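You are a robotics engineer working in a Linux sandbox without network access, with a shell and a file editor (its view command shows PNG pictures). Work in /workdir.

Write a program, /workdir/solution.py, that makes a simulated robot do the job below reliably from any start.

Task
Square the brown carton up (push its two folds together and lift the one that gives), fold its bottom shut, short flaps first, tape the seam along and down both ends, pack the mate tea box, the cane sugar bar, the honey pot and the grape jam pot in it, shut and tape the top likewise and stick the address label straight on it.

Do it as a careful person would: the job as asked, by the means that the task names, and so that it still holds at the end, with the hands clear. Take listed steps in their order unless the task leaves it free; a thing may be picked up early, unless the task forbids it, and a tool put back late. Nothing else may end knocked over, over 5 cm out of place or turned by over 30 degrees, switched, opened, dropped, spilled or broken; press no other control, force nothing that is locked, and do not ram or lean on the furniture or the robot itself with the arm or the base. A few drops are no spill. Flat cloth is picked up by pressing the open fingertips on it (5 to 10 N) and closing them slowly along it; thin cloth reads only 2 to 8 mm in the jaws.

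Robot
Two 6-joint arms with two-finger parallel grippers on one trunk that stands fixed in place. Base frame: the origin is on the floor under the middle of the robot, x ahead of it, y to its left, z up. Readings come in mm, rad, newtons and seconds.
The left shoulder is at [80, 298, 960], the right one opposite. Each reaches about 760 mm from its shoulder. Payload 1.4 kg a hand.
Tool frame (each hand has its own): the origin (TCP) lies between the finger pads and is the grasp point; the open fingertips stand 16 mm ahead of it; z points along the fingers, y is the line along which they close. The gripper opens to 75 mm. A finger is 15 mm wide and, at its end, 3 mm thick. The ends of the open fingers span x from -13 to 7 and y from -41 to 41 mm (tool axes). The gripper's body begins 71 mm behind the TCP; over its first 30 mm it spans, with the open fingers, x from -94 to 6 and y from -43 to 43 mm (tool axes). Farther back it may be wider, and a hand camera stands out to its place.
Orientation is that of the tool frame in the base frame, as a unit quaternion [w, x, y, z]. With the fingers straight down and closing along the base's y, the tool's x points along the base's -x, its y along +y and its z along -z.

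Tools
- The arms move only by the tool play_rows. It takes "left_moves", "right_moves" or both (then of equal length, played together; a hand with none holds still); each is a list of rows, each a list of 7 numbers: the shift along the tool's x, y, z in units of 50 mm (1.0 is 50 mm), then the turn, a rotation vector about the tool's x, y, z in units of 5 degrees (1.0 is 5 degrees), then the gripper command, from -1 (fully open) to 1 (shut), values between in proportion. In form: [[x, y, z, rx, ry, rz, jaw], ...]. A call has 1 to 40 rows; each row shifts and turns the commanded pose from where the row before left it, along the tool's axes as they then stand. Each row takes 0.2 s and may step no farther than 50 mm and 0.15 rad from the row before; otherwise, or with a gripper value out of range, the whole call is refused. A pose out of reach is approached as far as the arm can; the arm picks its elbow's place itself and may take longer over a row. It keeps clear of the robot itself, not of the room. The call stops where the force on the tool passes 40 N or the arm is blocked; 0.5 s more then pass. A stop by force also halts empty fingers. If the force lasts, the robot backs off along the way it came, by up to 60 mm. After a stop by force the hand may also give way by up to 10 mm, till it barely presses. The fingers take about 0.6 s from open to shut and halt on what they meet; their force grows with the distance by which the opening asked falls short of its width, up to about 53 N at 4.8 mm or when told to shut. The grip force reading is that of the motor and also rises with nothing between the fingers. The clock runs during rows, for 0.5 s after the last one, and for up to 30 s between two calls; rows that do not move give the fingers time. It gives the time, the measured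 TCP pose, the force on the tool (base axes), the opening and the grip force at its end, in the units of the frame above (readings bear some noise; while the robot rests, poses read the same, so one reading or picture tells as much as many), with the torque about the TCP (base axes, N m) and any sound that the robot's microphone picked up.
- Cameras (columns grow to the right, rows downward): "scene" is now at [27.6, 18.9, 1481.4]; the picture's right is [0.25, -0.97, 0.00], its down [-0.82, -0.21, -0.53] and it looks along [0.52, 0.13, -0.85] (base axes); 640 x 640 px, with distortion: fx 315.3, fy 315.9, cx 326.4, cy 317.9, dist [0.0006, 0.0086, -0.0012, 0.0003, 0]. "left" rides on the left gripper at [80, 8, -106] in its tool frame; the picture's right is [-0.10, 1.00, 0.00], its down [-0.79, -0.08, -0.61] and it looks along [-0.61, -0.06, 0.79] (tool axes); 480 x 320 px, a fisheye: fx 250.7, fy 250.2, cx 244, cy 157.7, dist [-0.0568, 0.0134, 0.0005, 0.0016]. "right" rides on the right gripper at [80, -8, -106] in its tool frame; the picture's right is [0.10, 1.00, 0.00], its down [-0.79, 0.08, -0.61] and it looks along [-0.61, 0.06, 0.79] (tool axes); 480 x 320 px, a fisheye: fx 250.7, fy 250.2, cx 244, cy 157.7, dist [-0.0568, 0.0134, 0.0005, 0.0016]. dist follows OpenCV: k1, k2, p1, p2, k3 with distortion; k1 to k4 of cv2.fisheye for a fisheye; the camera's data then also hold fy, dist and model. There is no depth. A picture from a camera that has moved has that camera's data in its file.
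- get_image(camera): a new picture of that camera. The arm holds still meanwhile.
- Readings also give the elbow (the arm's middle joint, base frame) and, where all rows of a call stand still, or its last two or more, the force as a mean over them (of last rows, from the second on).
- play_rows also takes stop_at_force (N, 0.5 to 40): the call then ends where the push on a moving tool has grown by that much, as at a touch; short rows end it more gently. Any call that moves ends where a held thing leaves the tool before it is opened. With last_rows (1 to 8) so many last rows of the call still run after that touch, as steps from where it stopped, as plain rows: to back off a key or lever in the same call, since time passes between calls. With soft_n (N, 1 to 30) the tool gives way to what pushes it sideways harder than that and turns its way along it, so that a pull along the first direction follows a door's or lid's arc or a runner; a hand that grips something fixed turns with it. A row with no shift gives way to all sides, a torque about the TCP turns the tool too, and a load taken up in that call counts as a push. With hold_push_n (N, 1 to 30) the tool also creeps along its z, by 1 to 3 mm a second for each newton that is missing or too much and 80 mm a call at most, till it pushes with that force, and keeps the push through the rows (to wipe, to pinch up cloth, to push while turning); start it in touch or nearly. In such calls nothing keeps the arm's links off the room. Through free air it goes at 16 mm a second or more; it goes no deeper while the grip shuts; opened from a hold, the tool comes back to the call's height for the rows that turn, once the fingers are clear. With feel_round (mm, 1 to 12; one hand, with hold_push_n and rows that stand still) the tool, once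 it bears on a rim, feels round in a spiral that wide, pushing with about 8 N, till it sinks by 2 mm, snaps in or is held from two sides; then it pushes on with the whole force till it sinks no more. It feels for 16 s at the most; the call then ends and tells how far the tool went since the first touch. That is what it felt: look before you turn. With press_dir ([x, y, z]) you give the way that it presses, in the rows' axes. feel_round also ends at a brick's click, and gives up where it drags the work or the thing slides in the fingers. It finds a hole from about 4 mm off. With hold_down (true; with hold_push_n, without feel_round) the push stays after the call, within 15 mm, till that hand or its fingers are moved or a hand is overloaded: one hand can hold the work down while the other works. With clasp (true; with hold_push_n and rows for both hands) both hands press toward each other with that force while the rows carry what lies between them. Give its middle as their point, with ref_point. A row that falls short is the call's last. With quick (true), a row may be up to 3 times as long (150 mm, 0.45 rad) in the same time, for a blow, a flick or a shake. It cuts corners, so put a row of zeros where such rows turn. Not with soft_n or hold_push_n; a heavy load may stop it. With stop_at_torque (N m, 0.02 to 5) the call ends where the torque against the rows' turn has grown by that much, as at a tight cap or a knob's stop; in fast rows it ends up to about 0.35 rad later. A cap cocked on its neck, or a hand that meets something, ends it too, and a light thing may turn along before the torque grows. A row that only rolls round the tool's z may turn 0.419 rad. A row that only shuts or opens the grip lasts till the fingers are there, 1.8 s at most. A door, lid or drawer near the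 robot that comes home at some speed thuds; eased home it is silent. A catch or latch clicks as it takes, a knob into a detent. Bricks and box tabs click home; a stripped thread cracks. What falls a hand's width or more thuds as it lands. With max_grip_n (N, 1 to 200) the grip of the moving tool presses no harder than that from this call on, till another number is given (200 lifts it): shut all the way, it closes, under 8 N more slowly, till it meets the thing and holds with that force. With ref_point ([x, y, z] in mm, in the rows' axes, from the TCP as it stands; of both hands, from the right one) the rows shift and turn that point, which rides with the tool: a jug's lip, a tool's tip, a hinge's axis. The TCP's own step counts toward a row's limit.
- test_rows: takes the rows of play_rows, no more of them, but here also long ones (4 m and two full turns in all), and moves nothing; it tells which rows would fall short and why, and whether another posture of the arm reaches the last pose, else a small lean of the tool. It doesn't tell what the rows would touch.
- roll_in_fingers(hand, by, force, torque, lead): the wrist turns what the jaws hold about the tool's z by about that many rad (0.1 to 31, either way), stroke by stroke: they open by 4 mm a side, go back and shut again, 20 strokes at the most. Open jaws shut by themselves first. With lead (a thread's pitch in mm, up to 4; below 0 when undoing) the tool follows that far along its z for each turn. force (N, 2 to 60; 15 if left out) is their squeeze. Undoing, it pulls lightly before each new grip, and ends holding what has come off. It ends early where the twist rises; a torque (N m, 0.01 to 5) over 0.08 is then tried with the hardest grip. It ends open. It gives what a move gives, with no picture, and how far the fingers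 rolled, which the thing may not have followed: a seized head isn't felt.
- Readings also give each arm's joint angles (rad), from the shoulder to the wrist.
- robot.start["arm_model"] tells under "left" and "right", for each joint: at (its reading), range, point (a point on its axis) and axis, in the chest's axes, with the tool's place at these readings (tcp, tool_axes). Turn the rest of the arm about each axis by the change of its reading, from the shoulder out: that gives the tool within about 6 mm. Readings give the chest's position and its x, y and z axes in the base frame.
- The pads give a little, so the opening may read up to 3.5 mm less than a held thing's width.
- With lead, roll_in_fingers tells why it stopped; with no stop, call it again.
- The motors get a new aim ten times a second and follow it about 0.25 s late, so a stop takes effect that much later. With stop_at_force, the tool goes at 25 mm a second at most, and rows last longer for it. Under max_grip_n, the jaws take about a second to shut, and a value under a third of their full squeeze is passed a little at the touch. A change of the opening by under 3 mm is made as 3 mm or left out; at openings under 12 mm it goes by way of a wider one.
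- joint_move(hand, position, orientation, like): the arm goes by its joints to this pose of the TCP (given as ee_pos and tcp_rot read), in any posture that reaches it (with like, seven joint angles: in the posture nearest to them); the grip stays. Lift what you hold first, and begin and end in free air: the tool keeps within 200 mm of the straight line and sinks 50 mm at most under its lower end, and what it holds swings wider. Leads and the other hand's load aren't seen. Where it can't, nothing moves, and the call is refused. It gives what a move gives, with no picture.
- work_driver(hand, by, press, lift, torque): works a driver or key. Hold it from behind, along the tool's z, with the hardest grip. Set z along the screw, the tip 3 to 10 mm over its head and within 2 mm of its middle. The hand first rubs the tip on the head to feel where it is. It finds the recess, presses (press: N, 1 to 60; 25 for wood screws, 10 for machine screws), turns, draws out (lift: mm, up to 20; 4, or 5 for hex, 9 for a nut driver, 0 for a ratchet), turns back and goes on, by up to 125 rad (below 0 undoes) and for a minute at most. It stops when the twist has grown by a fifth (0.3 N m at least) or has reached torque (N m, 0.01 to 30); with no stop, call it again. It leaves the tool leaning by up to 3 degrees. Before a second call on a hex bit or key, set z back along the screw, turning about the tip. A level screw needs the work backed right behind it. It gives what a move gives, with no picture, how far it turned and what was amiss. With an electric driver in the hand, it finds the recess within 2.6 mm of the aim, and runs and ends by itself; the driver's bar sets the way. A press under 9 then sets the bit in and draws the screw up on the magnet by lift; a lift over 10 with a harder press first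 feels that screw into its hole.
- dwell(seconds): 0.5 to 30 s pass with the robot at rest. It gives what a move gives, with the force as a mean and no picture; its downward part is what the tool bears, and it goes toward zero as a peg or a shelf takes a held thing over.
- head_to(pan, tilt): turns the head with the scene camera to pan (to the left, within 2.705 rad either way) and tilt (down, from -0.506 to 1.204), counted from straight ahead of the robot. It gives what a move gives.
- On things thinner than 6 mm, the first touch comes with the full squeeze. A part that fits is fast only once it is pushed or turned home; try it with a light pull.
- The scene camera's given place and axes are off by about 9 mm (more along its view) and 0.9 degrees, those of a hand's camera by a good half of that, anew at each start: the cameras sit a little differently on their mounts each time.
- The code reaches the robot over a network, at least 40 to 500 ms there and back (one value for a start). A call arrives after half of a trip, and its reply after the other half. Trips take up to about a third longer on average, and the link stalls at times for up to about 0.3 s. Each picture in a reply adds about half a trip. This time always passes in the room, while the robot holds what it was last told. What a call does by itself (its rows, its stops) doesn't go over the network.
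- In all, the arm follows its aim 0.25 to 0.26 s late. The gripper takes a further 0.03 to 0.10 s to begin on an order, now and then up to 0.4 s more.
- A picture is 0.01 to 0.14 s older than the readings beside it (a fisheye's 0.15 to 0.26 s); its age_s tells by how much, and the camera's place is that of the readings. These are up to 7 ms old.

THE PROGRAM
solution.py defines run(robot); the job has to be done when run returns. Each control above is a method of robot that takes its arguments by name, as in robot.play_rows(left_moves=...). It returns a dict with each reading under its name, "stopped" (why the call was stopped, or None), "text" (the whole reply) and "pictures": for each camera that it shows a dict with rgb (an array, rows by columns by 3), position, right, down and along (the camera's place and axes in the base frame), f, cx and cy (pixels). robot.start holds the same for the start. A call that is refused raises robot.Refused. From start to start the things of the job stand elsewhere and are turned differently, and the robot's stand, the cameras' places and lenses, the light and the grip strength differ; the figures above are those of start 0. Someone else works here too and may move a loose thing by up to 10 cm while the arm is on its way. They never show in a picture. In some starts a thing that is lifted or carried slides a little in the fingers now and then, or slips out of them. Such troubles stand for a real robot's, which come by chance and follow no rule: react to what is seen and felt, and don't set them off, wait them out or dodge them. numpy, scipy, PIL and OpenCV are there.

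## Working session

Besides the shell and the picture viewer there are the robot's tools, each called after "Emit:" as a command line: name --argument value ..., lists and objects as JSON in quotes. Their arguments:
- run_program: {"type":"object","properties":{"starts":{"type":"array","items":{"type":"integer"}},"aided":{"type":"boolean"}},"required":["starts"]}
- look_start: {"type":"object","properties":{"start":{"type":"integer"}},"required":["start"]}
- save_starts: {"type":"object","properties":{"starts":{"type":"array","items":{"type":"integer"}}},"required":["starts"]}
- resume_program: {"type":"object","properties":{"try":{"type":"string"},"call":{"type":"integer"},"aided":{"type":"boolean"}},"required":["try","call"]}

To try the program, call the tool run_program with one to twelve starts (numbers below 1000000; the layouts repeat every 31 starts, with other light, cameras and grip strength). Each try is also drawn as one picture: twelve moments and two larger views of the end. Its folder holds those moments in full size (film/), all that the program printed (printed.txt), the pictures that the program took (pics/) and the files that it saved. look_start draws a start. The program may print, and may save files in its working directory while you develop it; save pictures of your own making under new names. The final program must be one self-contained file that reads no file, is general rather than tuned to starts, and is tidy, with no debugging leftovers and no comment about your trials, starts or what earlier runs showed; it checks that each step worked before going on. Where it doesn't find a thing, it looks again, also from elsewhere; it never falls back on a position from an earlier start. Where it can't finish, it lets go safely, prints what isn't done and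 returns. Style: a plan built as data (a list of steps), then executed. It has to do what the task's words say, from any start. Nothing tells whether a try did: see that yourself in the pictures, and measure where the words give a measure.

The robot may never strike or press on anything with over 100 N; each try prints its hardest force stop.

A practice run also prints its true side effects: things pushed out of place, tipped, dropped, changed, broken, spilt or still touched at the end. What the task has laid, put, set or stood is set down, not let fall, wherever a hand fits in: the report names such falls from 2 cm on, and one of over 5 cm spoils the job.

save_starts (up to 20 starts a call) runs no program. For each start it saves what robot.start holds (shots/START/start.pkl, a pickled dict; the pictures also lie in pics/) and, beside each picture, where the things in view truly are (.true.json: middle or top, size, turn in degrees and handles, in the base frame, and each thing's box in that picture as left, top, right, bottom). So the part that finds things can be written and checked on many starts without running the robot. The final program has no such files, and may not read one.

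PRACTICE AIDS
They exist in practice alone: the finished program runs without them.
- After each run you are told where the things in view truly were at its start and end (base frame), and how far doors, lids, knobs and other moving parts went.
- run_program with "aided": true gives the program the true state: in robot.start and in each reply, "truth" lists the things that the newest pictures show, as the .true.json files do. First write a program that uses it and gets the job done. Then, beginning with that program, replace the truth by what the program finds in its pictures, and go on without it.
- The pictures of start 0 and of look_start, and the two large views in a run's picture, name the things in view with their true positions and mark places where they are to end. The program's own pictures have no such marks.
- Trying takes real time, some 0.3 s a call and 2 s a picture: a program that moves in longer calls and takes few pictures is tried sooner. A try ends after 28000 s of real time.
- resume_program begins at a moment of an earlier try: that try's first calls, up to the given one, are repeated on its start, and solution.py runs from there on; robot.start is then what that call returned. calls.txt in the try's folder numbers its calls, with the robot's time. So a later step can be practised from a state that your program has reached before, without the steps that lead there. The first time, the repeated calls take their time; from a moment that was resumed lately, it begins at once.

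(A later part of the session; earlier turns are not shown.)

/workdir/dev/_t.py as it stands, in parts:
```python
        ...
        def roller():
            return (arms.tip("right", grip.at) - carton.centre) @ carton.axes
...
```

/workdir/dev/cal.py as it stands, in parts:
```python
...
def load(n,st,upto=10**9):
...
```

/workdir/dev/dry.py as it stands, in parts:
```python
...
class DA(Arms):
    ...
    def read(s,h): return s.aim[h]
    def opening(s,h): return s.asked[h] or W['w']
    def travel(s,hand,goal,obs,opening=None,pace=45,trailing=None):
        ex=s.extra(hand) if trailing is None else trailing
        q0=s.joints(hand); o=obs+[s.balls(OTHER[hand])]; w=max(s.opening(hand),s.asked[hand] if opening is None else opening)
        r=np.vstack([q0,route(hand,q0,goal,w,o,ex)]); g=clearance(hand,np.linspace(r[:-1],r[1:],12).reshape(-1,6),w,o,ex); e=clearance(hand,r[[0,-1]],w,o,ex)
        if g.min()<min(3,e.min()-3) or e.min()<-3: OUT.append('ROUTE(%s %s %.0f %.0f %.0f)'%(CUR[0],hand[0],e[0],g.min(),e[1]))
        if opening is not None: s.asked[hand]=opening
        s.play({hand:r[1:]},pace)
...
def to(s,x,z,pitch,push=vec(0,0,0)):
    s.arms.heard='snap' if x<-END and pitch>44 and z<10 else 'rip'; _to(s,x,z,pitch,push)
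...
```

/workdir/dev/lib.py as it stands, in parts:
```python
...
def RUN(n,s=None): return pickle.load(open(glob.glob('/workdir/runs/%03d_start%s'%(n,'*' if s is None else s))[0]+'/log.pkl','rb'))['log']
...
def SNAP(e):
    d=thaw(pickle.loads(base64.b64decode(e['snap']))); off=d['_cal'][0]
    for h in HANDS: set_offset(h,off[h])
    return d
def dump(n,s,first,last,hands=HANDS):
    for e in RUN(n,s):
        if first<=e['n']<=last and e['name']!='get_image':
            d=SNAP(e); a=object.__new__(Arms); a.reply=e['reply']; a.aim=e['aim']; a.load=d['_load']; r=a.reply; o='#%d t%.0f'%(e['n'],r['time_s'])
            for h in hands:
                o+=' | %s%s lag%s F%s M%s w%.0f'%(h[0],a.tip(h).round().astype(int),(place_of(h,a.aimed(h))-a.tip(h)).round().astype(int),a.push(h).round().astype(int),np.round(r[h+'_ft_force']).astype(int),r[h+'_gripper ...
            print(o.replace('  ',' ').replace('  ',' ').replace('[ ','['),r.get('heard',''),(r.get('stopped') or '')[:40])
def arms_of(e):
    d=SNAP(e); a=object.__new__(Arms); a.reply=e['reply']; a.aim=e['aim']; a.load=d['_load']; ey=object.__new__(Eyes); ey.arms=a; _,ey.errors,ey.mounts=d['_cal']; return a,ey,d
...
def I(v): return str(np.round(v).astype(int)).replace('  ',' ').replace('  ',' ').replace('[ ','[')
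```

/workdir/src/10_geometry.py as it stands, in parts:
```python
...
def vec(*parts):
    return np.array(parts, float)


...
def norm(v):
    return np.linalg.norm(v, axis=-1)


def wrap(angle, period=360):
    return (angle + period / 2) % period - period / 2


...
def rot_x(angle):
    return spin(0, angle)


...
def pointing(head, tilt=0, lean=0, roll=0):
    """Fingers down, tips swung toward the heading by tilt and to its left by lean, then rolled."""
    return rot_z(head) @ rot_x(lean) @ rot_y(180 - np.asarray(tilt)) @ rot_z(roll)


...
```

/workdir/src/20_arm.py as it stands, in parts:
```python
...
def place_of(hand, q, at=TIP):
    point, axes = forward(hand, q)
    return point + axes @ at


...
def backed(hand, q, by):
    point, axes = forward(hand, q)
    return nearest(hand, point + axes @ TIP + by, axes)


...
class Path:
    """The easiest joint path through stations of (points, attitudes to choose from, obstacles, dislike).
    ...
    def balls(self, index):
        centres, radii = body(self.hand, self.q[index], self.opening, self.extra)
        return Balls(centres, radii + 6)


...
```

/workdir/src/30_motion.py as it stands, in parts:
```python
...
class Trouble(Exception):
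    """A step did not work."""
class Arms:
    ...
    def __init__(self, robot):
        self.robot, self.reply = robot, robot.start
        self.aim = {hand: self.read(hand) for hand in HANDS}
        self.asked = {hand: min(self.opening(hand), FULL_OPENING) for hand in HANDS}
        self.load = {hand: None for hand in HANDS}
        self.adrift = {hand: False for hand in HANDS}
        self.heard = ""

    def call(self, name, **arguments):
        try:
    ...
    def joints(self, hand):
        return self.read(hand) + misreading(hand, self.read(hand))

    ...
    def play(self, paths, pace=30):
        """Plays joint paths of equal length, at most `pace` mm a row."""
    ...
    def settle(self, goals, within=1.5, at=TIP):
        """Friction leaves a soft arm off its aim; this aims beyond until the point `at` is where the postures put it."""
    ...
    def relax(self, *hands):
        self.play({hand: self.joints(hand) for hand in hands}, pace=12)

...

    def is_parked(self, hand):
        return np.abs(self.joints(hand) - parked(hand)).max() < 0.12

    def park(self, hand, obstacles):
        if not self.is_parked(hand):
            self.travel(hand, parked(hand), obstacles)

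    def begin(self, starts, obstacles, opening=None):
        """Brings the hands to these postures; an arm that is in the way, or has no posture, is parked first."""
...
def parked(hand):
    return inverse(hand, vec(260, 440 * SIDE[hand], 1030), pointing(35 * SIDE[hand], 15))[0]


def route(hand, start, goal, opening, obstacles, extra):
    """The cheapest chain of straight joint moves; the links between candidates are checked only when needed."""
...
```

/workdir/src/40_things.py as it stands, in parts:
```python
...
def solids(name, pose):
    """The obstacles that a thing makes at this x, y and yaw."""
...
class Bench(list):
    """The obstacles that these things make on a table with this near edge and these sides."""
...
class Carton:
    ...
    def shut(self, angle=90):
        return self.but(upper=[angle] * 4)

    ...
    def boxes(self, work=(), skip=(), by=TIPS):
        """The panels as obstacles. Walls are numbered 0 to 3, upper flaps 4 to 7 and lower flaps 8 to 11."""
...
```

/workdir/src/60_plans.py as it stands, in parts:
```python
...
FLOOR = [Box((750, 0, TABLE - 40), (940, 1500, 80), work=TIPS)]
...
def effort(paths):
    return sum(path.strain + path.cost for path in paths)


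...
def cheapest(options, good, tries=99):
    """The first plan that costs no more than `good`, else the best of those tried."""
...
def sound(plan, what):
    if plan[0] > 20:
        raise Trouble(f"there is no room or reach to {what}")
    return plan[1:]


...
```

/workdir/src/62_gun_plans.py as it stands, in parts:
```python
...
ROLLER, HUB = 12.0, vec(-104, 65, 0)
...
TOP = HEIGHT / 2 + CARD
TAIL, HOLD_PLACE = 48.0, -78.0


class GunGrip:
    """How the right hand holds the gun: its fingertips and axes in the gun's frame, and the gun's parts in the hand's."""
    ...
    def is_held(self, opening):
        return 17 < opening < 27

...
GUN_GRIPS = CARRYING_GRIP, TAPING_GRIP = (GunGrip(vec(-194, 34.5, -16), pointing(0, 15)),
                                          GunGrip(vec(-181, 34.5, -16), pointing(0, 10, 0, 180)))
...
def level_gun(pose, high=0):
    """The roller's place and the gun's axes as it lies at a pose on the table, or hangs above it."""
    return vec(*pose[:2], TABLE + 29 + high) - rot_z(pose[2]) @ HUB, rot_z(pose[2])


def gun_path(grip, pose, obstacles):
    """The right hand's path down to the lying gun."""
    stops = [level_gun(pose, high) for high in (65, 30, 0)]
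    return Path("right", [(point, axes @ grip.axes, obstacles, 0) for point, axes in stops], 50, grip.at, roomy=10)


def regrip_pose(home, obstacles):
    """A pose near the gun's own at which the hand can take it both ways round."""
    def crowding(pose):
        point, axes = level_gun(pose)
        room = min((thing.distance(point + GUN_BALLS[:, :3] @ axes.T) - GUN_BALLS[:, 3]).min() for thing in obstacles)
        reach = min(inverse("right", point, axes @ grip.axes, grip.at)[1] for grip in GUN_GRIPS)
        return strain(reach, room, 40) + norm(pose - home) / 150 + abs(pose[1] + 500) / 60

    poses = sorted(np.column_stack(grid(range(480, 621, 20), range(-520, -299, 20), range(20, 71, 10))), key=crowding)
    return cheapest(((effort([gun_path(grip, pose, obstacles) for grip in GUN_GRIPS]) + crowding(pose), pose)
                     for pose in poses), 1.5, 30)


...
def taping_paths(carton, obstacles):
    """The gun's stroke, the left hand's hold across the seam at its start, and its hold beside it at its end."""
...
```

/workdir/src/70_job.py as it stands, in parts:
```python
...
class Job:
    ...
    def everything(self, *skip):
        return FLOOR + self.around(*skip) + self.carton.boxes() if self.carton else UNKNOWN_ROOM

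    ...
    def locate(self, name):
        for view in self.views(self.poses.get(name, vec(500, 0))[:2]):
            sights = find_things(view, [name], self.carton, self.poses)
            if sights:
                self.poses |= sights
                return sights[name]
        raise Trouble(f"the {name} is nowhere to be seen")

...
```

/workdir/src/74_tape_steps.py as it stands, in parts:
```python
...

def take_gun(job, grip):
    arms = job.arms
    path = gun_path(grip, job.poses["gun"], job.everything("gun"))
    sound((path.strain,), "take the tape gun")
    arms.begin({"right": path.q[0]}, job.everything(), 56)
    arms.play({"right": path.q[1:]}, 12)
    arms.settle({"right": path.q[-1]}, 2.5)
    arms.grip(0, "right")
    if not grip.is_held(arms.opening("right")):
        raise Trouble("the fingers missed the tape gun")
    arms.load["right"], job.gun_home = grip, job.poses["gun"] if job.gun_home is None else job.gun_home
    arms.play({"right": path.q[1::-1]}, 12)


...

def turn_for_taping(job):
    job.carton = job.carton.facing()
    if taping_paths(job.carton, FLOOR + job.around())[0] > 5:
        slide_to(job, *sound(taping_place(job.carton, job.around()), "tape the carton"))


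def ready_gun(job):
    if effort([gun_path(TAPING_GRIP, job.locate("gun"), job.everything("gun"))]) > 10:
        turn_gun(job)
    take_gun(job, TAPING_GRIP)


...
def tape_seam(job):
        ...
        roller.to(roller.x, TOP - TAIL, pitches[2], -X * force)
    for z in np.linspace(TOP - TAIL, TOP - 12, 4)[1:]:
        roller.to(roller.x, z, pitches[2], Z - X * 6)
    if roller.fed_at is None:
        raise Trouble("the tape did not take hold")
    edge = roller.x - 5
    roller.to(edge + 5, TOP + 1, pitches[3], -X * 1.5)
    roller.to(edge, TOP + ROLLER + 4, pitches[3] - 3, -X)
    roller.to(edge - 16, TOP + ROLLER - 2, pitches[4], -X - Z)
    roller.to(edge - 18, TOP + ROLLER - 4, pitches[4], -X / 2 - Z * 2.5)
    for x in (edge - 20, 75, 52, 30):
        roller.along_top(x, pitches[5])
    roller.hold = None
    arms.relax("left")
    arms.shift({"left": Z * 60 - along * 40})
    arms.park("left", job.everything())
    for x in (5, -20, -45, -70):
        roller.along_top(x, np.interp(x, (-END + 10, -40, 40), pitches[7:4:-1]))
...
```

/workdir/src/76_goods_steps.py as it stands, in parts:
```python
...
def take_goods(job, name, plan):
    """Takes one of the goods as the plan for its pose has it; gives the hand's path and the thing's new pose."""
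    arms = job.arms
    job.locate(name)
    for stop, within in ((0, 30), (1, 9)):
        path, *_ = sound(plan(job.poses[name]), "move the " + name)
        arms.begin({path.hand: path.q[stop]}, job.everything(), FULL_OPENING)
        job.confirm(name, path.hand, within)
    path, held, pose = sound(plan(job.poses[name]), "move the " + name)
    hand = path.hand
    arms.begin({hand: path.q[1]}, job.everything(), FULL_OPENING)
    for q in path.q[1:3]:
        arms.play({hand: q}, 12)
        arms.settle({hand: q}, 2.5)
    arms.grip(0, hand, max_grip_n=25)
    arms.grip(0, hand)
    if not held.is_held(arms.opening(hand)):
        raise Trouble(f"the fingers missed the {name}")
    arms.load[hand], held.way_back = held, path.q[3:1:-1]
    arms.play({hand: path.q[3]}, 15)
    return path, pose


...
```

View /workdir/v/a.png

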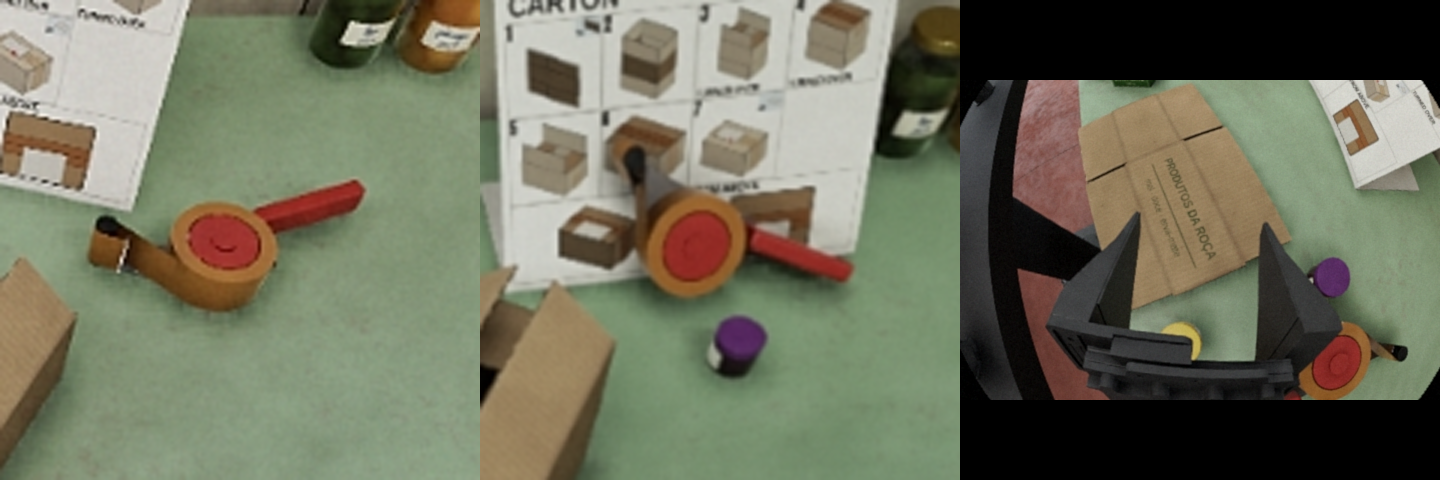

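```bash
cd /workdir; sed -n 1,45p src/60_plans.py; grep -n "def pointing" -A12 src/10_geometry.py; grep -h "roll \[9[0-9] \|roll \[11[0-9]  70\|roll \[10[0-9] " runs/10[78]_*/out.txt | awk '{$1="";print}' | tr -s ' ' | cut -c7-45 | paste - - - - | head -50
```

```text
# ---------------------------------------------------------------- ways of handling the carton

FLOOR = [Box((750, 0, TABLE - 40), (940, 1500, 80), work=TIPS)]
UNKNOWN_ROOM = [Box((750, 0, TABLE), (940, 1500, 160)), Box((900, 0, 870), (440, 1000, 280))]


def effort(paths):
    return sum(path.strain + path.cost for path in paths)


def easiest(paths):
    return min(((effort([path]), path) for path in paths), key=lambda plan: plan[0])


def tight(gap, roomy=25):
    """The strain of a carried thing that passes another at this distance."""
    return strain(90, gap, roomy)


def vantage_path(hand, mount, spot, obstacles):
    """A posture from which the hand's camera, at its place and attitude on the hand, looks down on a spot."""
    sight, (head, tilt) = mount[1][:, 2], grid(range(-180, 180, 20), (0, 15, 30))
    axes = pointing(head, tilt) @ from_rotvec(unit(np.cross(sight, Z)) * np.arccos(sight[2]))
    return Path(hand, [(vec(*spot, TABLE) - axes @ sight * 330, axes, obstacles, tilt / 30)], FULL_OPENING, mount[0])


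def hands_for(first, second):
    """Which of two places each hand takes: the left one takes that which lies farther to the left."""
    return dict(zip(HANDS, (0, 1) if first[1] > second[1] else (1, 0)))


def pinch_station(carton, index, obstacles, tilts, places, away=0, skip=(), ways=(0.5,)):
    """The station of a hand that pinches an upper flap, or that stands `away` from it, ready to slide on."""
    tilt, roll, place, way = grid(tilts, (0, 180), places, ways)
    hinge, along, normal = carton.flap(index, carton.upper[index])
    edge = np.cross(normal, along)
    axes = np.column_stack([edge, normal, along]) @ pointing(0, tilt, 0, roll)
    return (hinge + along * 50 + edge * place[:, None] + unit(along - (along + axes[:, :, 2]) * way[:, None]) * away, axes,
            obstacles + carton.boxes(skip=skip), abs(tilt) / 200 + abs(place) / 200)


def pinch_stations(cartons, index, obstacles, tilts, places, ways=(0.5,)):
    """Stations for a hand that slides on to an upper flap, holds it through these states and slides off it."""
    return [pinch_station(carton, index, obstacles, tilts, places, away, ways=ways)
            for carton, away in [(cartons[0], 52)] + [(carton, 0) for carton in cartons] + [(cartons[-1], 52)]]
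79:def pointing(head, tilt=0, lean=0, roll=0):
80-    """Fingers down, tips swung toward the heading by tilt and to its left by lean, then rolled."""
81-    return rot_z(head) @ rot_x(lean) @ rot_y(180 - np.asarray(tilt)) @ rot_z(roll)
82-
83-
84-def outside(excess):
85-    return norm(np.maximum(excess, 0)) + np.minimum(excess.max(-1), 0)
86-
87-
88-class Box:
89-    """An obstacle. The first `work` spheres of a hand, counted from its fingertips, may touch it."""
90-
91-    def __init__(self, centre, size, axes=np.eye(3), work=0):
[115 70 83] [102 3 69] [0 0 0] lag55	[99 64 80] [86 4 65] [0 0 -2] lag55	[97 62 80] [88 4 64] [0 0 -3] rip lag58	[95 64 80] [86 1 62] [-1 -1 -9] lag55
[114 70 83] [99 2 65] [0 -1 0] lag55	[98 64 80] [84 3 64] [0 0 -2] lag55	[96 62 80] [87 4 64] [0 0 -3] rip lag58	[94 64 80] [84 2 60] [-1 -2 -9] lag55
[118 70 83] [108 2 67] [0 0 0] lag58	[102 64 80] [92 1 63] [0 0 -2] rip lag5	[100 62 80] [93 2 63] [0 0 -3] lag61	[98 63 80] [90 -1 59] [-1 0 -10] rip la
[116 70 83] [106 2 71] [0 0 -1] lag58	[100 64 80] [89 1 62] [0 0 -2] lag58	[98 62 80] [90 0 61] [0 0 -4] lag62	[96 61 80] [88 0 58] [-1 0 -10] rip lag
[115 70 83] [104 3 69] [0 -1 -1] lag57	[99 64 80] [89 3 68] [0 0 -2] lag57	[97 62 80] [91 3 67] [0 0 -4] rip lag60	[95 67 80] [86 0 65] [-1 -1 -9] rip lag
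[114 70 83] [105 -1 68] [0 0 -1] lag57	[98 64 80] [89 4 68] [0 0 -2] lag57	[96 62 80] [91 5 67] [0 -1 -4] rip lag6	[94 67 80] [87 0 64] [-1 -2 -9] lag57
[118 70 83] [108 3 65] [0 -1 0] lag59	[102 64 80] [92 4 65] [0 -1 -2] lag59	[100 62 80] [95 6 64] [0 -1 -3] rip lag	[98 64 80] [91 3 61] [-1 -2 -9] rip lag
[117 70 83] [105 3 65] [0 -2 0] lag60	[101 64 80] [90 5 64] [0 -2 -1] lag60	[99 62 80] [91 4 63] [0 -1 -3] rip lag6	[97 63 80] [89 3 60] [-1 -2 -8] lag60
[113 70 83] [103 2 68] [0 -1 0] lag57	[97 64 80] [86 3 67] [0 0 -2] lag57	[95 62 80] [88 3 66] [0 0 -3] rip lag60	[93 66 80] [84 -1 63] [-1 -1 -9] lag57
[117 70 83] [106 1 70] [0 0 -1] lag58	[101 64 80] [90 3 69] [0 0 -3] lag58	[99 62 80] [92 4 68] [0 0 -4] rip lag61	[97 68 80] [88 0 66] [-1 -1 -9] lag58
[117 70 83] [104 3 67] [0 -1 0] lag56	[101 64 80] [89 3 64] [0 -1 -1] lag56	[99 62 80] [90 3 64] [0 -1 -3] lag59	[97 64 80] [87 2 60] [-1 -2 -9] rip lag
[115 70 83] [101 2 66] [0 -1 0] lag55	[99 64 80] [86 4 65] [0 0 -2] lag55	[97 62 80] [87 5 64] [0 -1 -3] rip lag5	[95 64 80] [84 3 60] [-1 -2 -8] lag55
[117 70 83] [103 0 71] [0 0 -1] lag56	[101 64 80] [87 0 66] [0 1 -2] rip lag5	[99 62 80] [90 1 65] [0 0 -4] rip lag60	[97 65 80] [86 -2 62] [-1 -1 -9] lag56
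[116 70 83] [102 0 68] [0 -1 -1] lag57	[100 64 80] [86 1 65] [0 0 -2] rip lag5	[98 62 80] [88 2 64] [0 0 -3] rip lag61	[96 64 80] [85 0 61] [-1 -1 -9] lag57
[116 70 83] [105 2 67] [0 0 0] lag65	[100 64 80] [90 3 67] [0 1 -2] lag65	[98 62 80] [93 4 65] [0 0 -4] rip lag67	[96 65 80] [88 1 62] [-1 -1 -9] lag65
[117 70 83] [104 3 68] [0 -1 0] lag51	[101 64 80] [89 4 64] [0 -1 -1] lag51	[99 62 80] [92 4 64] [0 -1 -3] rip lag5	[97 64 80] [86 1 60] [-1 -1 -9] lag51
[117 70 83] [104 4 67] [0 -1 0] lag55	[101 64 80] [90 4 64] [0 -1 -1] lag55	[99 62 80] [92 5 63] [0 -1 -3] rip lag5	[97 63 80] [89 4 60] [-1 -2 -9] lag55
[117 70 83] [104 4 66] [0 -1 0] lag63	[101 64 80] [89 4 67] [0 0 -2] lag63	[99 62 80] [91 4 65] [0 0 -3] rip lag66	[97 65 80] [86 1 62] [-1 -1 -8] lag63
[115 70 83] [104 2 69] [0 -1 -1] lag63	[99 64 80] [88 5 69] [0 0 -2] lag63	[97 62 80] [90 6 67] [0 -1 -4] rip lag6	[95 67 80] [85 2 64] [-1 -1 -9] lag63
[113 70 83] [103 4 68] [0 -1 0] lag56	[97 64 80] [88 3 67] [0 0 -2] lag56	[95 62 80] [90 5 66] [0 0 -3] rip lag59	[93 66 80] [85 1 64] [-1 -1 -9] lag56
[114 70 83] [104 7 68] [0 -2 1] lag57	[98 64 80] [90 8 68] [0 -1 -1] lag57	[96 62 80] [91 8 67] [0 -1 -3] rip lag6	[94 67 80] [88 6 64] [-1 -3 -8] rip lag
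[116 70 83] [104 -1 69] [0 0 -1] lag54	[100 64 80] [89 2 68] [0 0 -2] lag54	[98 62 80] [91 2 67] [0 0 -4] rip lag57	[96 67 80] [87 -2 64] [-1 0 -10] lag55
[114 70 83] [103 1 66] [0 -1 0] lag54	[98 64 80] [89 2 65] [0 0 -2] rip lag54	[96 62 80] [91 3 64] [0 0 -3] rip lag58	[94 64 80] [87 1 61] [-1 -2 -9] lag54
[117 70 83] [104 2 69] [0 0 0] lag53	[101 64 80] [90 3 65] [0 0 -2] lag53	[99 62 80] [92 4 64] [0 0 -3] rip lag56	[97 64 80] [88 1 61] [-1 -1 -9] lag53
[115 70 83] [103 3 66] [0 -2 0] lag54	[99 64 80] [89 4 64] [0 -1 -1] rip lag5	[97 62 80] [91 6 63] [0 -1 -3] rip lag5	[95 63 80] [87 2 59] [-1 -1 -9] lag54
[116 70 83] [103 2 69] [0 0 -1] lag57	[100 64 80] [88 3 69] [0 0 -2] lag57	[98 62 80] [88 4 68] [0 0 -4] rip lag60	[96 68 80] [85 0 65] [-1 -1 -9] lag57
[115 70 83] [100 0 67] [0 -1 -1] lag60	[99 64 80] [88 2 67] [0 0 -3] lag60	[97 62 80] [89 2 65] [1 0 -5] rip lag64	[95 65 80] [86 -1 64] [-1 -1 -10] lag60
[117 70 83] [107 2 70] [0 0 -1] rip lag	[101 64 80] [91 3 67] [0 0 -2] lag52	[99 62 80] [93 5 65] [0 -1 -3] rip lag5	[97 65 80] [89 2 63] [-1 -1 -9] lag52
[116 70 83] [102 -2 66] [0 0 0] lag54	[100 64 80] [88 1 65] [0 0 -2] lag54	[98 62 80] [91 1 64] [0 0 -4] rip lag58	[96 64 80] [87 0 62] [-1 -1 -10] lag54
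[116 70 83] [107 3 69] [0 -1 -1] lag54	[100 64 80] [89 3 68] [0 0 -3] lag54	[98 62 80] [90 4 67] [0 0 -4] rip lag56	[96 67 80] [86 -1 64] [-1 -1 -10] lag54
[115 70 83] [101 -1 69] [0 0 -2] lag54	[99 64 80] [85 1 66] [0 1 -3] lag54	[97 62 80] [87 2 65] [1 1 -5] rip lag58	[95 65 80] [82 0 62] [-1 -1 -10] lag54
[117 70 83] [108 3 69] [0 -1 -1] lag54	[101 64 80] [92 2 66] [0 1 -3] lag53	[99 62 80] [93 3 65] [0 0 -4] rip lag56	[97 65 80] [89 0 63] [-1 -1 -10] lag54
[116 70 83] [105 1 66] [0 -1 -1] lag54	[100 64 80] [89 2 64] [0 0 -2] lag54	[98 62 80] [90 3 63] [0 0 -4] rip lag58	[96 63 80] [87 0 61] [-1 0 -10] lag54
[114 70 83] [102 3 70] [0 -1 0] lag58	[98 64 80] [88 4 69] [0 0 -2] lag58	[96 62 80] [89 5 68] [0 0 -4] rip lag61	[94 68 80] [85 1 66] [-1 -1 -9] lag58
[113 70 83] [104 5 68] [0 -2 1] lag58	[97 64 80] [88 7 67] [0 -2 -1] lag58	[95 62 80] [90 7 66] [0 -1 -3] rip lag6	[93 66 80] [85 4 63] [-1 -3 -8] lag59
[114 70 83] [103 3 67] [0 -2 0] lag57	[98 64 80] [87 4 66] [0 -1 -2] lag57	[96 62 80] [88 4 66] [0 -1 -4] rip lag6	[94 66 80] [84 2 63] [-1 -2 -9] lag57
[114 70 83] [100 6 67] [0 -3 1] lag57	[98 64 80] [85 7 66] [0 -2 -1] lag57	[96 62 80] [86 9 66] [0 -2 -2] rip lag6	[94 66 80] [84 7 63] [-1 -4 -7] lag57
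[116 70 83] [106 1 71] [0 0 -1] lag53	[100 64 80] [86 0 65] [0 1 -2] lag53	[98 62 80] [88 0 64] [0 1 -3] rip lag56	[96 64 80] [83 -1 61] [-1 0 -10] lag53
[116 70 83] [99 0 72] [0 0 -1] lag55	[100 64 80] [84 0 66] [0 1 -2] lag55	[98 62 80] [85 1 65] [0 0 -4] rip lag59	[96 65 80] [81 -1 62] [-1 0 -9] lag56
[114 70 83] [113 5 74] [-1 -1 -1] lag55	[98 64 80] [107 6 75] [-1 0 -2] lag55	[96 62 80] [111 6 72] [-1 0 -3] lag58	[94 72 80] [118 -27 26] [-5 -2 -1] rip,
[114 70 83] [103 3 68] [0 -1 0] lag46	[98 64 80] [88 4 68] [0 0 -2] lag46	[96 62 80] [90 4 66] [0 0 -4] rip lag49	[94 66 80] [87 2 64] [-1 -2 -9] lag46
[115 70 83] [104 5 70] [0 -1 -1] lag53	[99 64 80] [89 2 66] [0 0 -2] lag53	[97 62 80] [92 2 65] [0 0 -4] rip lag56	[95 65 80] [85 0 62] [-1 -1 -9] lag53
[114 70 83] [102 0 67] [0 0 -1] lag53	[98 64 80] [86 2 66] [0 1 -3] lag53	[96 62 80] [88 2 65] [0 1 -4] lag57	[94 65 80] [85 0 62] [-1 -1 -10] rip la
```

```bash
cd /workdir; cp -r src bak_src_7; python3 - <<'EOF'
s=open('src/74_tape_steps.py').read()
s=s.replace("""    roller.to(edge - 16, TOP + ROLLER - 2, pitches[4], -X - Z)
""","""    for force in (1, 3, 5, 7):
        roller.to(edge - 16, TOP + ROLLER - 2, pitches[4], -X * force - Z)
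        if roller.x < edge - 15:
            break
""")
a=s.index('def take_gun'); b=s.index('def turn_for_taping')
s=s[:a]+'''
def take_gun(job, grip, leans=(0,)):
    """Lifts the gun off the table; the hand then waits there rather than high up."""
    arms = job.arms
    path = gun_path(grip, job.poses["gun"], job.everything("gun"), leans)
    sound((path.strain,), "take the tape gun")
    arms.begin({"right": path.q[0]}, job.everything(), 56)
    arms.play({"right": path.q[1:]}, 12)
    arms.settle({"right": path.q[-1]}, 2.5)
    arms.grip(0, "right")
    if not grip.is_held(arms.opening("right")):
        raise Trouble("the fingers missed the tape gun")
    arms.load["right"], job.gun_home = grip, job.poses["gun"] if job.gun_home is None else job.gun_home
    arms.waiting = path.q[0]
    arms.play({"right": path.q[1::-1]}, 12)


def lay_gun(job, pose):
    arms, grip = job.arms, job.arms.load["right"]
    path = gun_path(grip, pose, job.everything())
    arms.begin({"right": path.q[0]}, job.everything())
    arms.play({"right": [path.q[1], backed("right", path.q[2], -Z * 2)]}, 8)
    job.poses["gun"], arms.load["right"] = pose, None
    arms.play({"right": path.q[2]}, 6)
    arms.relax("right")
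    arms.grip(56, "right")
    arms.play({"right": path.q[1::-1]}, 15)


def move_gun(job, goal):
    """Carries the lying gun to a pose, unless it lies about there."""
    def is_there():
        pose = job.locate("gun")
        return norm(pose[:2] - goal[:2]) < 25 and abs(wrap(pose[2] - goal[2])) < 12

    if not is_there():
        take_gun(job, *sound(carrying_grip(job.poses["gun"], goal, job.everything("gun")), "move the tape gun"), GUN_LEANS)
        lay_gun(job, goal)
        if not is_there():
            raise Trouble("the tape gun does not lie as it should")


def turn_gun(job):
    """Lays the gun out of the way, and so that the hand can take it the way round that taping needs."""
    pose, = sound(regrip_pose(job.poses["gun"], job.everything("gun")[1:]), "turn the tape gun")
    move_gun(job, pose)
    job.gun_ready = pose


def put_gun_aside(job):
    if job.arms.load["right"]:
        lay_gun(job, job.gun_ready)


def put_gun_back(job):
    if carrying_grip(job.locate("gun"), job.gun_home, job.everything("gun"))[0] > 20:
        turn_gun(job)
    move_gun(job, job.gun_home)


'''+s[b:]
open('src/74_tape_steps.py','w').write(s)

s=open('src/62_gun_plans.py').read()
a=s.index('def gun_path'); b=s.index('def regrip_pose')
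s=s[:a]+'''def gun_path(grip, pose, obstacles, leans=(0,)):
    """The right hand's path down to the lying gun; it may lean round the handle to reach it."""
    lean, roll = vec(*leans), solids("gun", pose)[:1]
    stops = [level_gun(pose, high) for high in (65, 30, 0)]
    return Path("right", [(point + axes @ grip.tip + Z * abs(lean[:, None]) / 3, axes @ rot_x(lean) @ grip.axes,
                           obstacles + roll, abs(lean) / 10) for point, axes in stops], 50, roomy=10, rigid=True)


def carrying_grip(pose, goal, obstacles):
    """The grip with which the gun is most easily taken from one pose to another."""
    grips = [*GUN_GRIPS] + [GunGrip(vec(-194, 34.5, -16), pointing(0, tilt, 0, roll))
                            for tilt in (-15, 35, -35, 50) for roll in (0, 180)]
    return cheapest(((effort([gun_path(grip, pose, obstacles, GUN_LEANS), gun_path(grip, goal, obstacles)]) + rank / 2, grip)
                     for rank, grip in enumerate(grips)), 6)


'''+s[b:]
s=s.replace("TAIL, HOLD_PLACE = 48.0, -78.0\n","TAIL, HOLD_PLACE = 48.0, -78.0\nGUN_LEANS = range(-40, 41, 10)\n")
open('src/62_gun_plans.py','w').write(s)

s=open('src/30_motion.py').read()
s=s.replace("""        self.heard = ""

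    def call""","""        self.heard, self.waiting = "", None

    def call""")
s=s.replace("""    def is_parked(self, hand):
        return np.abs(self.joints(hand) - parked(hand)).max() < 0.12

    def park(self, hand, obstacles):
        if not self.is_parked(hand):
            self.travel(hand, parked(hand), obstacles)
""","""    def rest(self, hand):
        \"\"\"Where a hand is parked: out of sight, or low over the spot from which it has taken its load.\"\"\"
        return self.load[hand].waiting if self.load[hand] else parked(hand)

    def is_parked(self, hand):
        return np.abs(self.joints(hand) - self.rest(hand)).max() < 0.12

    def park(self, hand, obstacles):
        if not self.is_parked(hand):
            self.travel(hand, self.rest(hand), obstacles)
""").replace("""self.heard, self.waiting = "", None""","""self.heard = \"\"""").replace("self.load[hand].waiting if","self.waiting if").replace("""        self.heard = ""

    def call""","""        self.heard, self.waiting = "", None

    def call""")
open('src/30_motion.py','w').write(s)
s=open('src/76_goods_steps.py').read()
s=s.replace("    arms.load[hand], held.way_back = held, path.q[3:1:-1]\n","    arms.load[hand], arms.waiting, held.way_back = held, path.q[3], path.q[3:1:-1]\n")
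open('src/76_goods_steps.py','w').write(s)
EOF
grep -n "def cheapest" -A14 src/*.py; grep -n "def sound" -A8 src/*.py; cat src/55_eyes.py; grep -n "is_parked\|parked(" src/*.py dev/dry.py dev/lib.py
```

```text
src/60_plans.py:261:def cheapest(options, good, tries=99):
src/60_plans.py-262-    """The first plan that costs no more than `good`, else the best of those tried."""
src/60_plans.py-263-    best = None
src/60_plans.py-264-    for _, plan in zip(range(tries), options):
src/60_plans.py-265-        best = plan if best is None or plan[0] < best[0] else best
src/60_plans.py-266-        if best[0] <= good:
src/60_plans.py-267-            break
src/60_plans.py-268-    return best
src/60_plans.py-269-
src/60_plans.py-270-
src/60_plans.py-271-def sound(plan, what):
src/60_plans.py-272-    if plan[0] > 20:
src/60_plans.py-273-        raise Trouble(f"there is no room or reach to {what}")
src/60_plans.py-274-    return plan[1:]
src/60_plans.py-275-
src/30_motion.py:29:    def sounds(self):
src/30_motion.py-30-        """What was heard since this was last asked."""
src/30_motion.py-31-        heard, self.heard = self.heard, ""
src/30_motion.py-32-        return heard
src/30_motion.py-33-
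src/30_motion.py-34-    def read(self, hand):
src/30_motion.py-35-        w, x, y, z = self.reply[hand + "_tcp_rot"]
src/30_motion.py-36-        axes = Rotation.from_quat([x, y, z, w]).as_matrix()
src/30_motion.py-37-        return inverse(hand, self.reply[hand + "_ee_pos"] + SHIFT[hand], axes, at=0)[0]
--
src/60_plans.py:271:def sound(plan, what):
src/60_plans.py-272-    if plan[0] > 20:
src/60_plans.py-273-        raise Trouble(f"there is no room or reach to {what}")
src/60_plans.py-274-    return plan[1:]
src/60_plans.py-275-
src/60_plans.py-276-
src/60_plans.py-277-def closing_places(things, lower):
src/60_plans.py-278-    """Places where the flaps can be folded, the best first; `lower` is the angle of the flaps that the carton stands on."""
src/60_plans.py-279-    places = [standing(x, y, yaw, lower=[lower] * 4) for x, y, yaw in
# ---------------------------------------------------------------- looking

HEAD_PANS, HEAD_TILT = (0.0, 0.25, -0.25), 1.05
SURVEY_POSTURES = {
    "left": ((17, 24, 118, 16, -58, -52), (-21, 47, 64, 65, -61, -36), (-46, 45, 58, 68, 25, -91),
             (-15, 38, 67, 73, 1, 6), (-57, 51, 64, 68, 34, 101), (0, -29, 156, 15, -17, 106)),
    "right": ((-22, 24, 109, 51, 55, 92), (31, -16, 149, -14, 28, 105), (53, 19, 98, 62, -31, 51),
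              (18, 29, 86, 48, -4, -35), (34, 41, 70, 78, -12, -100), (75, 32, 104, 30, -64, -98))}
CAMERA_SPREAD = {"scene": vec(7, 6, 9, 0.55, 0.55, 0.55), **dict.fromkeys(HANDS, vec(4.5, 3.5, 6, 0.3, 0.3, 0.3))}
JOINT_SPREAD, VIEW_SPREAD = vec(0.45, 0.35, 0.5, 2.7, 1.8, 2.5), vec(1.2, 1.2, 1.2, 0.2, 0.2, 0.2)
LANDMARKS = ("flat", "honey", "jam", "label", "tea", "sugar")


class Eyes:
    """Takes pictures and knows how far off the cameras sit on their mounts."""

    def __init__(self, arms):
        self.arms, self.errors, self.mounts = arms, {camera: np.zeros(6) for camera in CAMERA_SPREAD}, {}
        for hand in HANDS:
            view, (point, axes) = View(arms.reply["pictures"][hand]), forward(hand, arms.read(hand))
            self.mounts[hand] = axes.T @ (view.position - point), axes.T @ view.axes

    def corrected(self, view):
        if view.camera == "scene":
            return view.moved(self.errors["scene"])
        point, axes = forward(view.camera, view.joints + misreading(view.camera, view.joints))
        other, (place, attitude), error = copy.copy(view), self.mounts[view.camera], self.errors[view.camera]
        other.position, other.axes = point + axes @ (place + error[:3]), axes @ from_rotvec(error[3:] * DEG) @ attitude
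        return other

    def raw(self, camera):
        view = View(self.arms.call("get_image", camera=camera)["pictures"][camera])
        view.camera = camera
        if camera in HANDS:
            axes = view.axes @ self.mounts[camera][1].T
            view.joints = inverse(camera, view.position + SHIFT[camera] - axes @ self.mounts[camera][0], axes, at=0)[0]
        view.tones = tones_of(self.corrected(view), [self.arms.balls(hand) for hand in HANDS])
        view.shades = np.where(np.isnan(view.tones), np.nan, view.rgb / 100).astype(np.float32)
        return view

    def look(self, camera="scene"):
        return self.corrected(self.raw(camera))

    def calibrate(self, views, poses):
        """Finds the joints' offsets and the cameras' errors with which all views agree on where the things are."""
        def model(numbers):
            sixes, places = numbers[:-3 * len(poses)].reshape(-1, 6), numbers[-3 * len(poses):].reshape(-1, 3)
            self.errors = dict(zip(CAMERA_SPREAD, sixes))
            for hand, offset in zip(HANDS, sixes[3:]):
                set_offset(hand, offset * DEG)
            seen = [self.corrected(view).moved(change) for view, change in zip(views, [np.zeros(6), *sixes[5:]])]
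            return [(seen[k], image, placed(edges, places[n])) for k, n, image, edges in sights]

        spread = np.concatenate([*CAMERA_SPREAD.values(), *[JOINT_SPREAD] * 2, *[VIEW_SPREAD] * (len(views) - 1)])
        numbers = start = np.r_[spread * 0, np.ravel(list(poses.values()))]
        for rough, reaches in ((True, (32, 22, 14, 9, 6, 4)), (False, (3, 2))):
            sights = [(k, n, LOOKS[name].image(view) if rough else view.shades, LOOKS[name].outline(view, pose))
                      for k, view in enumerate(views) for n, (name, pose) in enumerate(poses.items())
                      if name == "flat" or not np.isnan(sample(view.tones, view.project(vec(*pose[:2], TABLE)))).any()]
            numbers, trust = refine(model, start, np.r_[spread, (40, 40, 5) * len(poses)], reaches, first=numbers)
        model(numbers)
        return trust.mean()

    def carton(self, guesses):
        """The carton as the likeliest of the guesses has it, about where that stands or else where most card shows."""
        view = self.look()
        middle = LOOKS["flat"].spots(view, *WORK_AREA)[0][0]
        elsewhere = [guess.but(centre=vec(*middle, guess.centre[2]), axes=rot_z(turn) @ guess.axes)
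                     for guess in guesses for turn in (0, 65, -65)]
        for tries in (guesses, elsewhere):
            _, shown, carton = max((fit_carton(view, guess) for guess in tries), key=lambda fit: fit[0])
            if shown > 0.6:
                return carton
        raise Trouble("the carton is not to be seen as it should stand")


src/30_motion.py:141:        return self.waiting if self.load[hand] else parked(hand)
src/30_motion.py:143:    def is_parked(self, hand):
src/30_motion.py:147:        if not self.is_parked(hand):
src/30_motion.py:170:def parked(hand):
src/80_plan.py:27:    if arms.is_parked(hand):
dev/dry.py:13:        s.aim={h:parked(h) for h in HANDS}; s.asked=dict.fromkeys(HANDS,75); s.load=dict.fromkeys(HANDS); s.adrift=dict.fromkeys(HANDS,False); s.reply={'stopped':None}; s.n=0; s.heard=''
```

```bash
cd /workdir; python3 - <<'EOF'
s=open('src/74_tape_steps.py').read()
s=s.replace("""    if effort([gun_path(TAPING_GRIP, job.locate("gun"), job.everything("gun"))]) > 10:
""","""    pose = job.locate("gun")
    if norm(pose[:2] - job.gun_ready[:2]) > 80 or effort([gun_path(TAPING_GRIP, pose, job.everything("gun"))]) > 10:
""")
open('src/74_tape_steps.py','w').write(s)
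EOF
cat > /tmp/g.py <<'EOF'
import sys; sys.path.insert(0,'/workdir/dev')
exec(open('/workdir/dev/lib.py').read())
L=RUN(108,7); e=[e for e in L if e['n']==528][0]; d=SNAP(e); c=d['carton']; th=Bench({k:p for k,p in d['poses'].items() if k!='gun'},*d['table']); obs=FLOOR+th+c.boxes()
t=time.time(); goal=regrip_pose(d['poses']['gun'],obs[1:]); print(goal,time.time()-t); r=carrying_grip(d['poses']['gun'],goal[1],obs); print(r[0],I(r[1].axes[:,2]*10),time.time()-t)
for y in (-550,-450,-350,-250):
    o=''
    for x in (420,500,580,660,740):
        o+='  '
        for yaw in range(0,360,30):
            p=vec(x,y,yaw); k=carrying_grip(p,goal[1],FLOOR)[0]; old=effort([gun_path(CARRYING_GRIP,p,FLOOR)])
            o+='O' if old<20 else 'n' if k<20 else '.'
    print(y,o)
EOF
OMP_NUM_THREADS=1 python3 /tmp/g.py
cat > /tmp/h.py <<'EOF'
import sys; sys.path.insert(0,'/workdir/dev')
exec(open('/workdir/dev/lib.py').read())
for s in (1,3,8,11,16):
  L=RUN(108,s); last=-99
  for i,e in enumerate(L):
    if 'sight_gun' in e['where'] and e['n']-last>30:
        last=e['n']; a,ey,d=arms_of(L[i-1]); c=d['carton'].shut(); th=Bench({k:p for k,p in d['poses'].items() if k!='gun'},*d['table']); obs=FLOOR+th+c.boxes()+[a.balls('left')]
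        g=TAPING_GRIP; w=gun_path(g,d['gun_ready'],FLOOR+th).q[0]; st=taping_paths(c,FLOOR+th)[1]; o='%d #%d'%(s,e['n'])
        for chain in ([w,parked('right'),st.q[0]],[w,st.q[0]],[st.q[-1],parked('right'),w],[st.q[-1],w]):
            P=[]
            for p,q in zip(chain,chain[1:]):
                r=np.vstack([p,route('right',p,q,22,obs if chain[0] is w else obs[:-1],g.balls)]); P+=[place_of('right',x,g.centre) for u,v in zip(r,r[1:]) for x in np.linspace(u,v,20)]
            P=np.array(P); o+=' | len %.0f zmax %.0f xmin %.0f'%(norm(np.diff(P,axis=0)).sum(),P[:,2].max(),P[:,0].min())
        print(o)
EOF
OMP_NUM_THREADS=1 python3 /tmp/h.py
```

```text
(np.float64(1.518749550467156), array([ 520., -500.,   40.])) 0.26903772354125977
7.0105031731635155 [-3 0 -10] 0.30260276794433594
-550   OOOnnnnnOOOO  OOnnn.nnOOOO  Onnn...nnnOO  nnn.....nnnn  nn.......nnn
-450   OOOnnnnnOOOO  OOOnnnnnOOOO  OOnnn..nnOOO  nnnn....nnnO  nn.......nnn
-350   OOOOnnnnnOOO  OOOOnnnnnOOO  OOnnn..nnOOO  Onnn....nnnO  nnn......nnn
-250   OOOOnnnnnOOO  OOOOnnnnnOOO  OOOnnn..nnOO  Onnn....nnnO  nnn......nnn
1 #199 | len 989 zmax 1095 xmin 197 | len 502 zmax 1095 xmin 514 | len 1044 zmax 1092 xmin 197 | len 836 zmax 1118 xmin 297
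1 #467 | len 971 zmax 1020 xmin 197 | len 454 zmax 1020 xmin 514 | len 1080 zmax 1019 xmin 197 | len 837 zmax 1074 xmin 309
3 #209 | len 1008 zmax 1095 xmin 197 | len 497 zmax 1095 xmin 534 | len 1072 zmax 1092 xmin 197 | len 844 zmax 1120 xmin 292
3 #492 | len 1003 zmax 1020 xmin 197 | len 458 zmax 1020 xmin 534 | len 1075 zmax 1019 xmin 197 | len 851 zmax 1017 xmin 292
8 #200 | len 1009 zmax 1095 xmin 197 | len 497 zmax 1095 xmin 534 | len 1081 zmax 1092 xmin 197 | len 847 zmax 1119 xmin 293
8 #504 | len 1007 zmax 1020 xmin 197 | len 462 zmax 1020 xmin 534 | len 1084 zmax 1019 xmin 197 | len 855 zmax 1017 xmin 290
11 #220 | len 986 zmax 1095 xmin 197 | len 500 zmax 1095 xmin 514 | len 1043 zmax 1092 xmin 197 | len 837 zmax 1119 xmin 294
11 #488 | len 977 zmax 1020 xmin 197 | len 460 zmax 1020 xmin 514 | len 1054 zmax 1019 xmin 197 | len 842 zmax 1017 xmin 293
16 #176 | len 985 zmax 1095 xmin 197 | len 501 zmax 1095 xmin 514 | len 1043 zmax 1092 xmin 197 | len 839 zmax 1120 xmin 293
16 #439 | len 937 zmax 1020 xmin 197 | len 423 zmax 1020 xmin 514 | len 1056 zmax 1019 xmin 197 | len 836 zmax 1017 xmin 305
```

```bash
cd /workdir; grep -h "confirm " runs/10[3-8]_*/out.txt | grep -v TROUBLE | sed 's/[][]/ /g' | awk '{e=sqrt($9*$9+$10*$10); k=$3 (e>6?" WRONG":" ok"); n[k]++; if($8<0.5||e>6) l[k]=l[k]" "$8"/"int(e)} END{for(k in n) print k,n[k],l[k]}' | sort; sed -n 195,290p src/50_vision.py
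```

```text
honey WRONG 5  0.67/6 0.50/6 0.53/7 1.00/6 -0.07/65
honey ok 114  0.46/5 0.49/2 0.44/1 0.32/1 0.45/1 0.30/1 0.43/1
jam WRONG 19  0.71/9 0.56/16 0.71/10 0.55/16 0.69/7 0.51/17 0.69/7 0.57/14 0.69/7 0.58/14 0.77/8 0.40/13 0.86/6 0.11/9 0.84/6 0.45/15 0.00/72 1.00/18 0.00/73
jam ok 137 
sugar WRONG 6  0.78/6 0.65/8 0.78/6 0.97/43 -0.23/51 1.00/46
sugar ok 72 
tea WRONG 3  0.90/30 0.29/84 1.00/6
tea ok 123 

def lid_outline(eye):
    """The far part of a pot's rim and the sides of its lid, as they are seen from the eye."""
    middle, side = Z * (TABLE + 46), np.arccos(min(1, 26 / norm(eye[:2]))) / DEG
    arc = middle + heading(bearing(eye) + np.linspace(side, 360 - side, 17)) * 26
    return np.vstack([line(a, b, middle) for a, b in zip(arc, arc[1:])] + [line(a, a - Z * 10, middle, 3) for a in arc[[0, -1]]])


def box_look(colour):
    size = GOODS[colour]
    return Look(colour, "table", size, lambda eye: block(Z * (TABLE + size[2] / 2), size, eye), solid=True)


def pot_look(colour):
    return Look(colour, "table", GOODS[colour], lambda eye: disc(Z * (TABLE + 45), 25.5), turns=(0, 1))


def flat_edges(eye):
    """The flat carton's outline: that of its lower layer toward the eye, and that of its upper layer elsewhere."""
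    edges = []
    for side in (1, -1):
        long, short = side * eye[1] > 126, side * eye[0] > 186
        height = 1 if short else 11 + 2 * side
        ends = [((-180, 126.5), (32, 126.5), 0), ((40, 126.5), (180, 126.5), 9)] if long else [
            ((-180, 126.5), (-40, 126.5), 4), ((-30, 126.5), (180, 126.5), 13)]
        ends += [((side * x, a), (side * x, b), height) for x, a, b in ((183, -120, -56), (186, -46, 46), (183, 56, 120))]
        edges += [line(vec(a[0], a[1] * side, TABLE + z), vec(b[0], b[1] * side, TABLE + z), Z * TABLE) for a, b, z in ends]
    return np.vstack(edges)


LOOKS = {"flat": Look("card", "table", (370, 251, 11), flat_edges),
         "tea": box_look("tea"), "sugar": box_look("sugar"),
         "honey": pot_look("honey"), "jam": pot_look("jam"),
         "label": Look("white", "dark", (114, 76, 75), lambda eye: oblong(Z * (TABLE + 75), 114, 76), turns=(-85, 85)),
         "gun": Look("red", "table", (72, 72, 57), lambda eye: np.vstack(
             [disc(Z * (TABLE + 57), 36), block(vec(-121, -30.5, TABLE + 29), (118, 19, 36), eye)]), turns=(0, 360))}
STUCK_LABEL = Look("white", "card", (114, 76, 107), lambda eye: oblong(Z * (TABLE + 107), 114, 76))
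WORK_AREA = ((290, -620), (730, 580))


def find_things(view, names, carton=None, known=()):
    """The poses of those of the named things that show in the view, beside the carton and not far from a known pose."""
    def area(name):
        return np.clip(known[name][:2] + vec(-160, 160)[:, None], *WORK_AREA) if name in known else WORK_AREA

    if carton:
        view.tones[cv2.dilate(silhouette(view, carton.boxes()), np.ones((7, 7))) > 0] = np.nan
    sights = {name: LOOKS[name].find(view, *area(name)) for name in LOOKS if name in names}
    return {name: pose for name, (pose, shown) in sights.items() if shown > 0.3}


def find_table(view):
    """The near edge and the two sides of the table's top."""
    x, y = np.meshgrid(np.arange(150, 900, 4.0), np.arange(-900, 900, 4.0), indexing="ij")
    green = likeness(sample(view.tones, view.project(np.dstack([x, y, np.full(x.shape, TABLE)]))), "table") > 0.5
    sides = y[0, green.sum(0) > 25]
    return x[green.sum(1) > 60, 0].min(), sides.min(), sides.max()


def find_leaflet(view):
    """The middle of the foot of the biggest white thing behind the work, and its yaw."""
    behind = np.zeros(view.rgb.shape[:2], np.uint8)
    corners = np.column_stack(grid((600, 1150), (-550, 500), (TABLE, TABLE + 280)))
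    cv2.fillConvexPoly(behind, cv2.convexHull(view.project(corners).astype(np.int32)), 1)
    _, labels, stats, _ = cv2.connectedComponentsWithStats(behind * (likeness(view.tones, "white") > 0.6))
    pixels = np.argwhere(labels == 1 + stats[1:, cv2.CC_STAT_AREA].argmax())[:, ::-1]
    left, right = view.at_height(pixels[(pixels @ np.array([(-0.6, 0.6), (1, 1)])).argmax(0)], TABLE)
    return vec(*(left + right)[:2] / 2, bearing(left - right) - 90)


def right_way_round(view, pose):
    """The flat carton's pose, turned half round if the slots between its flaps show there."""
    slots = np.stack(np.broadcast_arrays(np.arange(-39, -26, 2), np.r_[-115:-55:8, 60:120:8][:, None], 12), -1)
    poses = [pose, vec(*pose[:2], wrap(pose[2] + 180))]
    return min(poses, key=lambda pose: np.nanmean(sample(view.tones, view.project(
        slots @ rot_z(pose[2]).T + vec(*pose[:2], TABLE)))[..., 2].min(-1)))


PANEL_CORNERS = np.array([(0, 1, 1), (0, -1, 1), (0, -1, -1), (0, 1, -1)])


def panel_corners(boxes):
    return np.array([box.centre + PANEL_CORNERS * box.half @ box.axes.T for box in boxes])


def panel_edges(boxes):
    corners, parts = panel_corners(boxes), np.linspace(0.06, 0.94, 12)[:, None, None, None]
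    along = np.roll(corners, -1, 1) - corners
    points = corners + along * parts
    return np.stack(np.broadcast_arrays(points, unit(along), unit(corners.mean(1, keepdims=True) - points)), -2).reshape(-1, 3, 3)


def in_sight(eye, points, boxes):
    """Which of the points no panel hides."""
    seen = np.ones(len(points), bool)
    for box in boxes:
```

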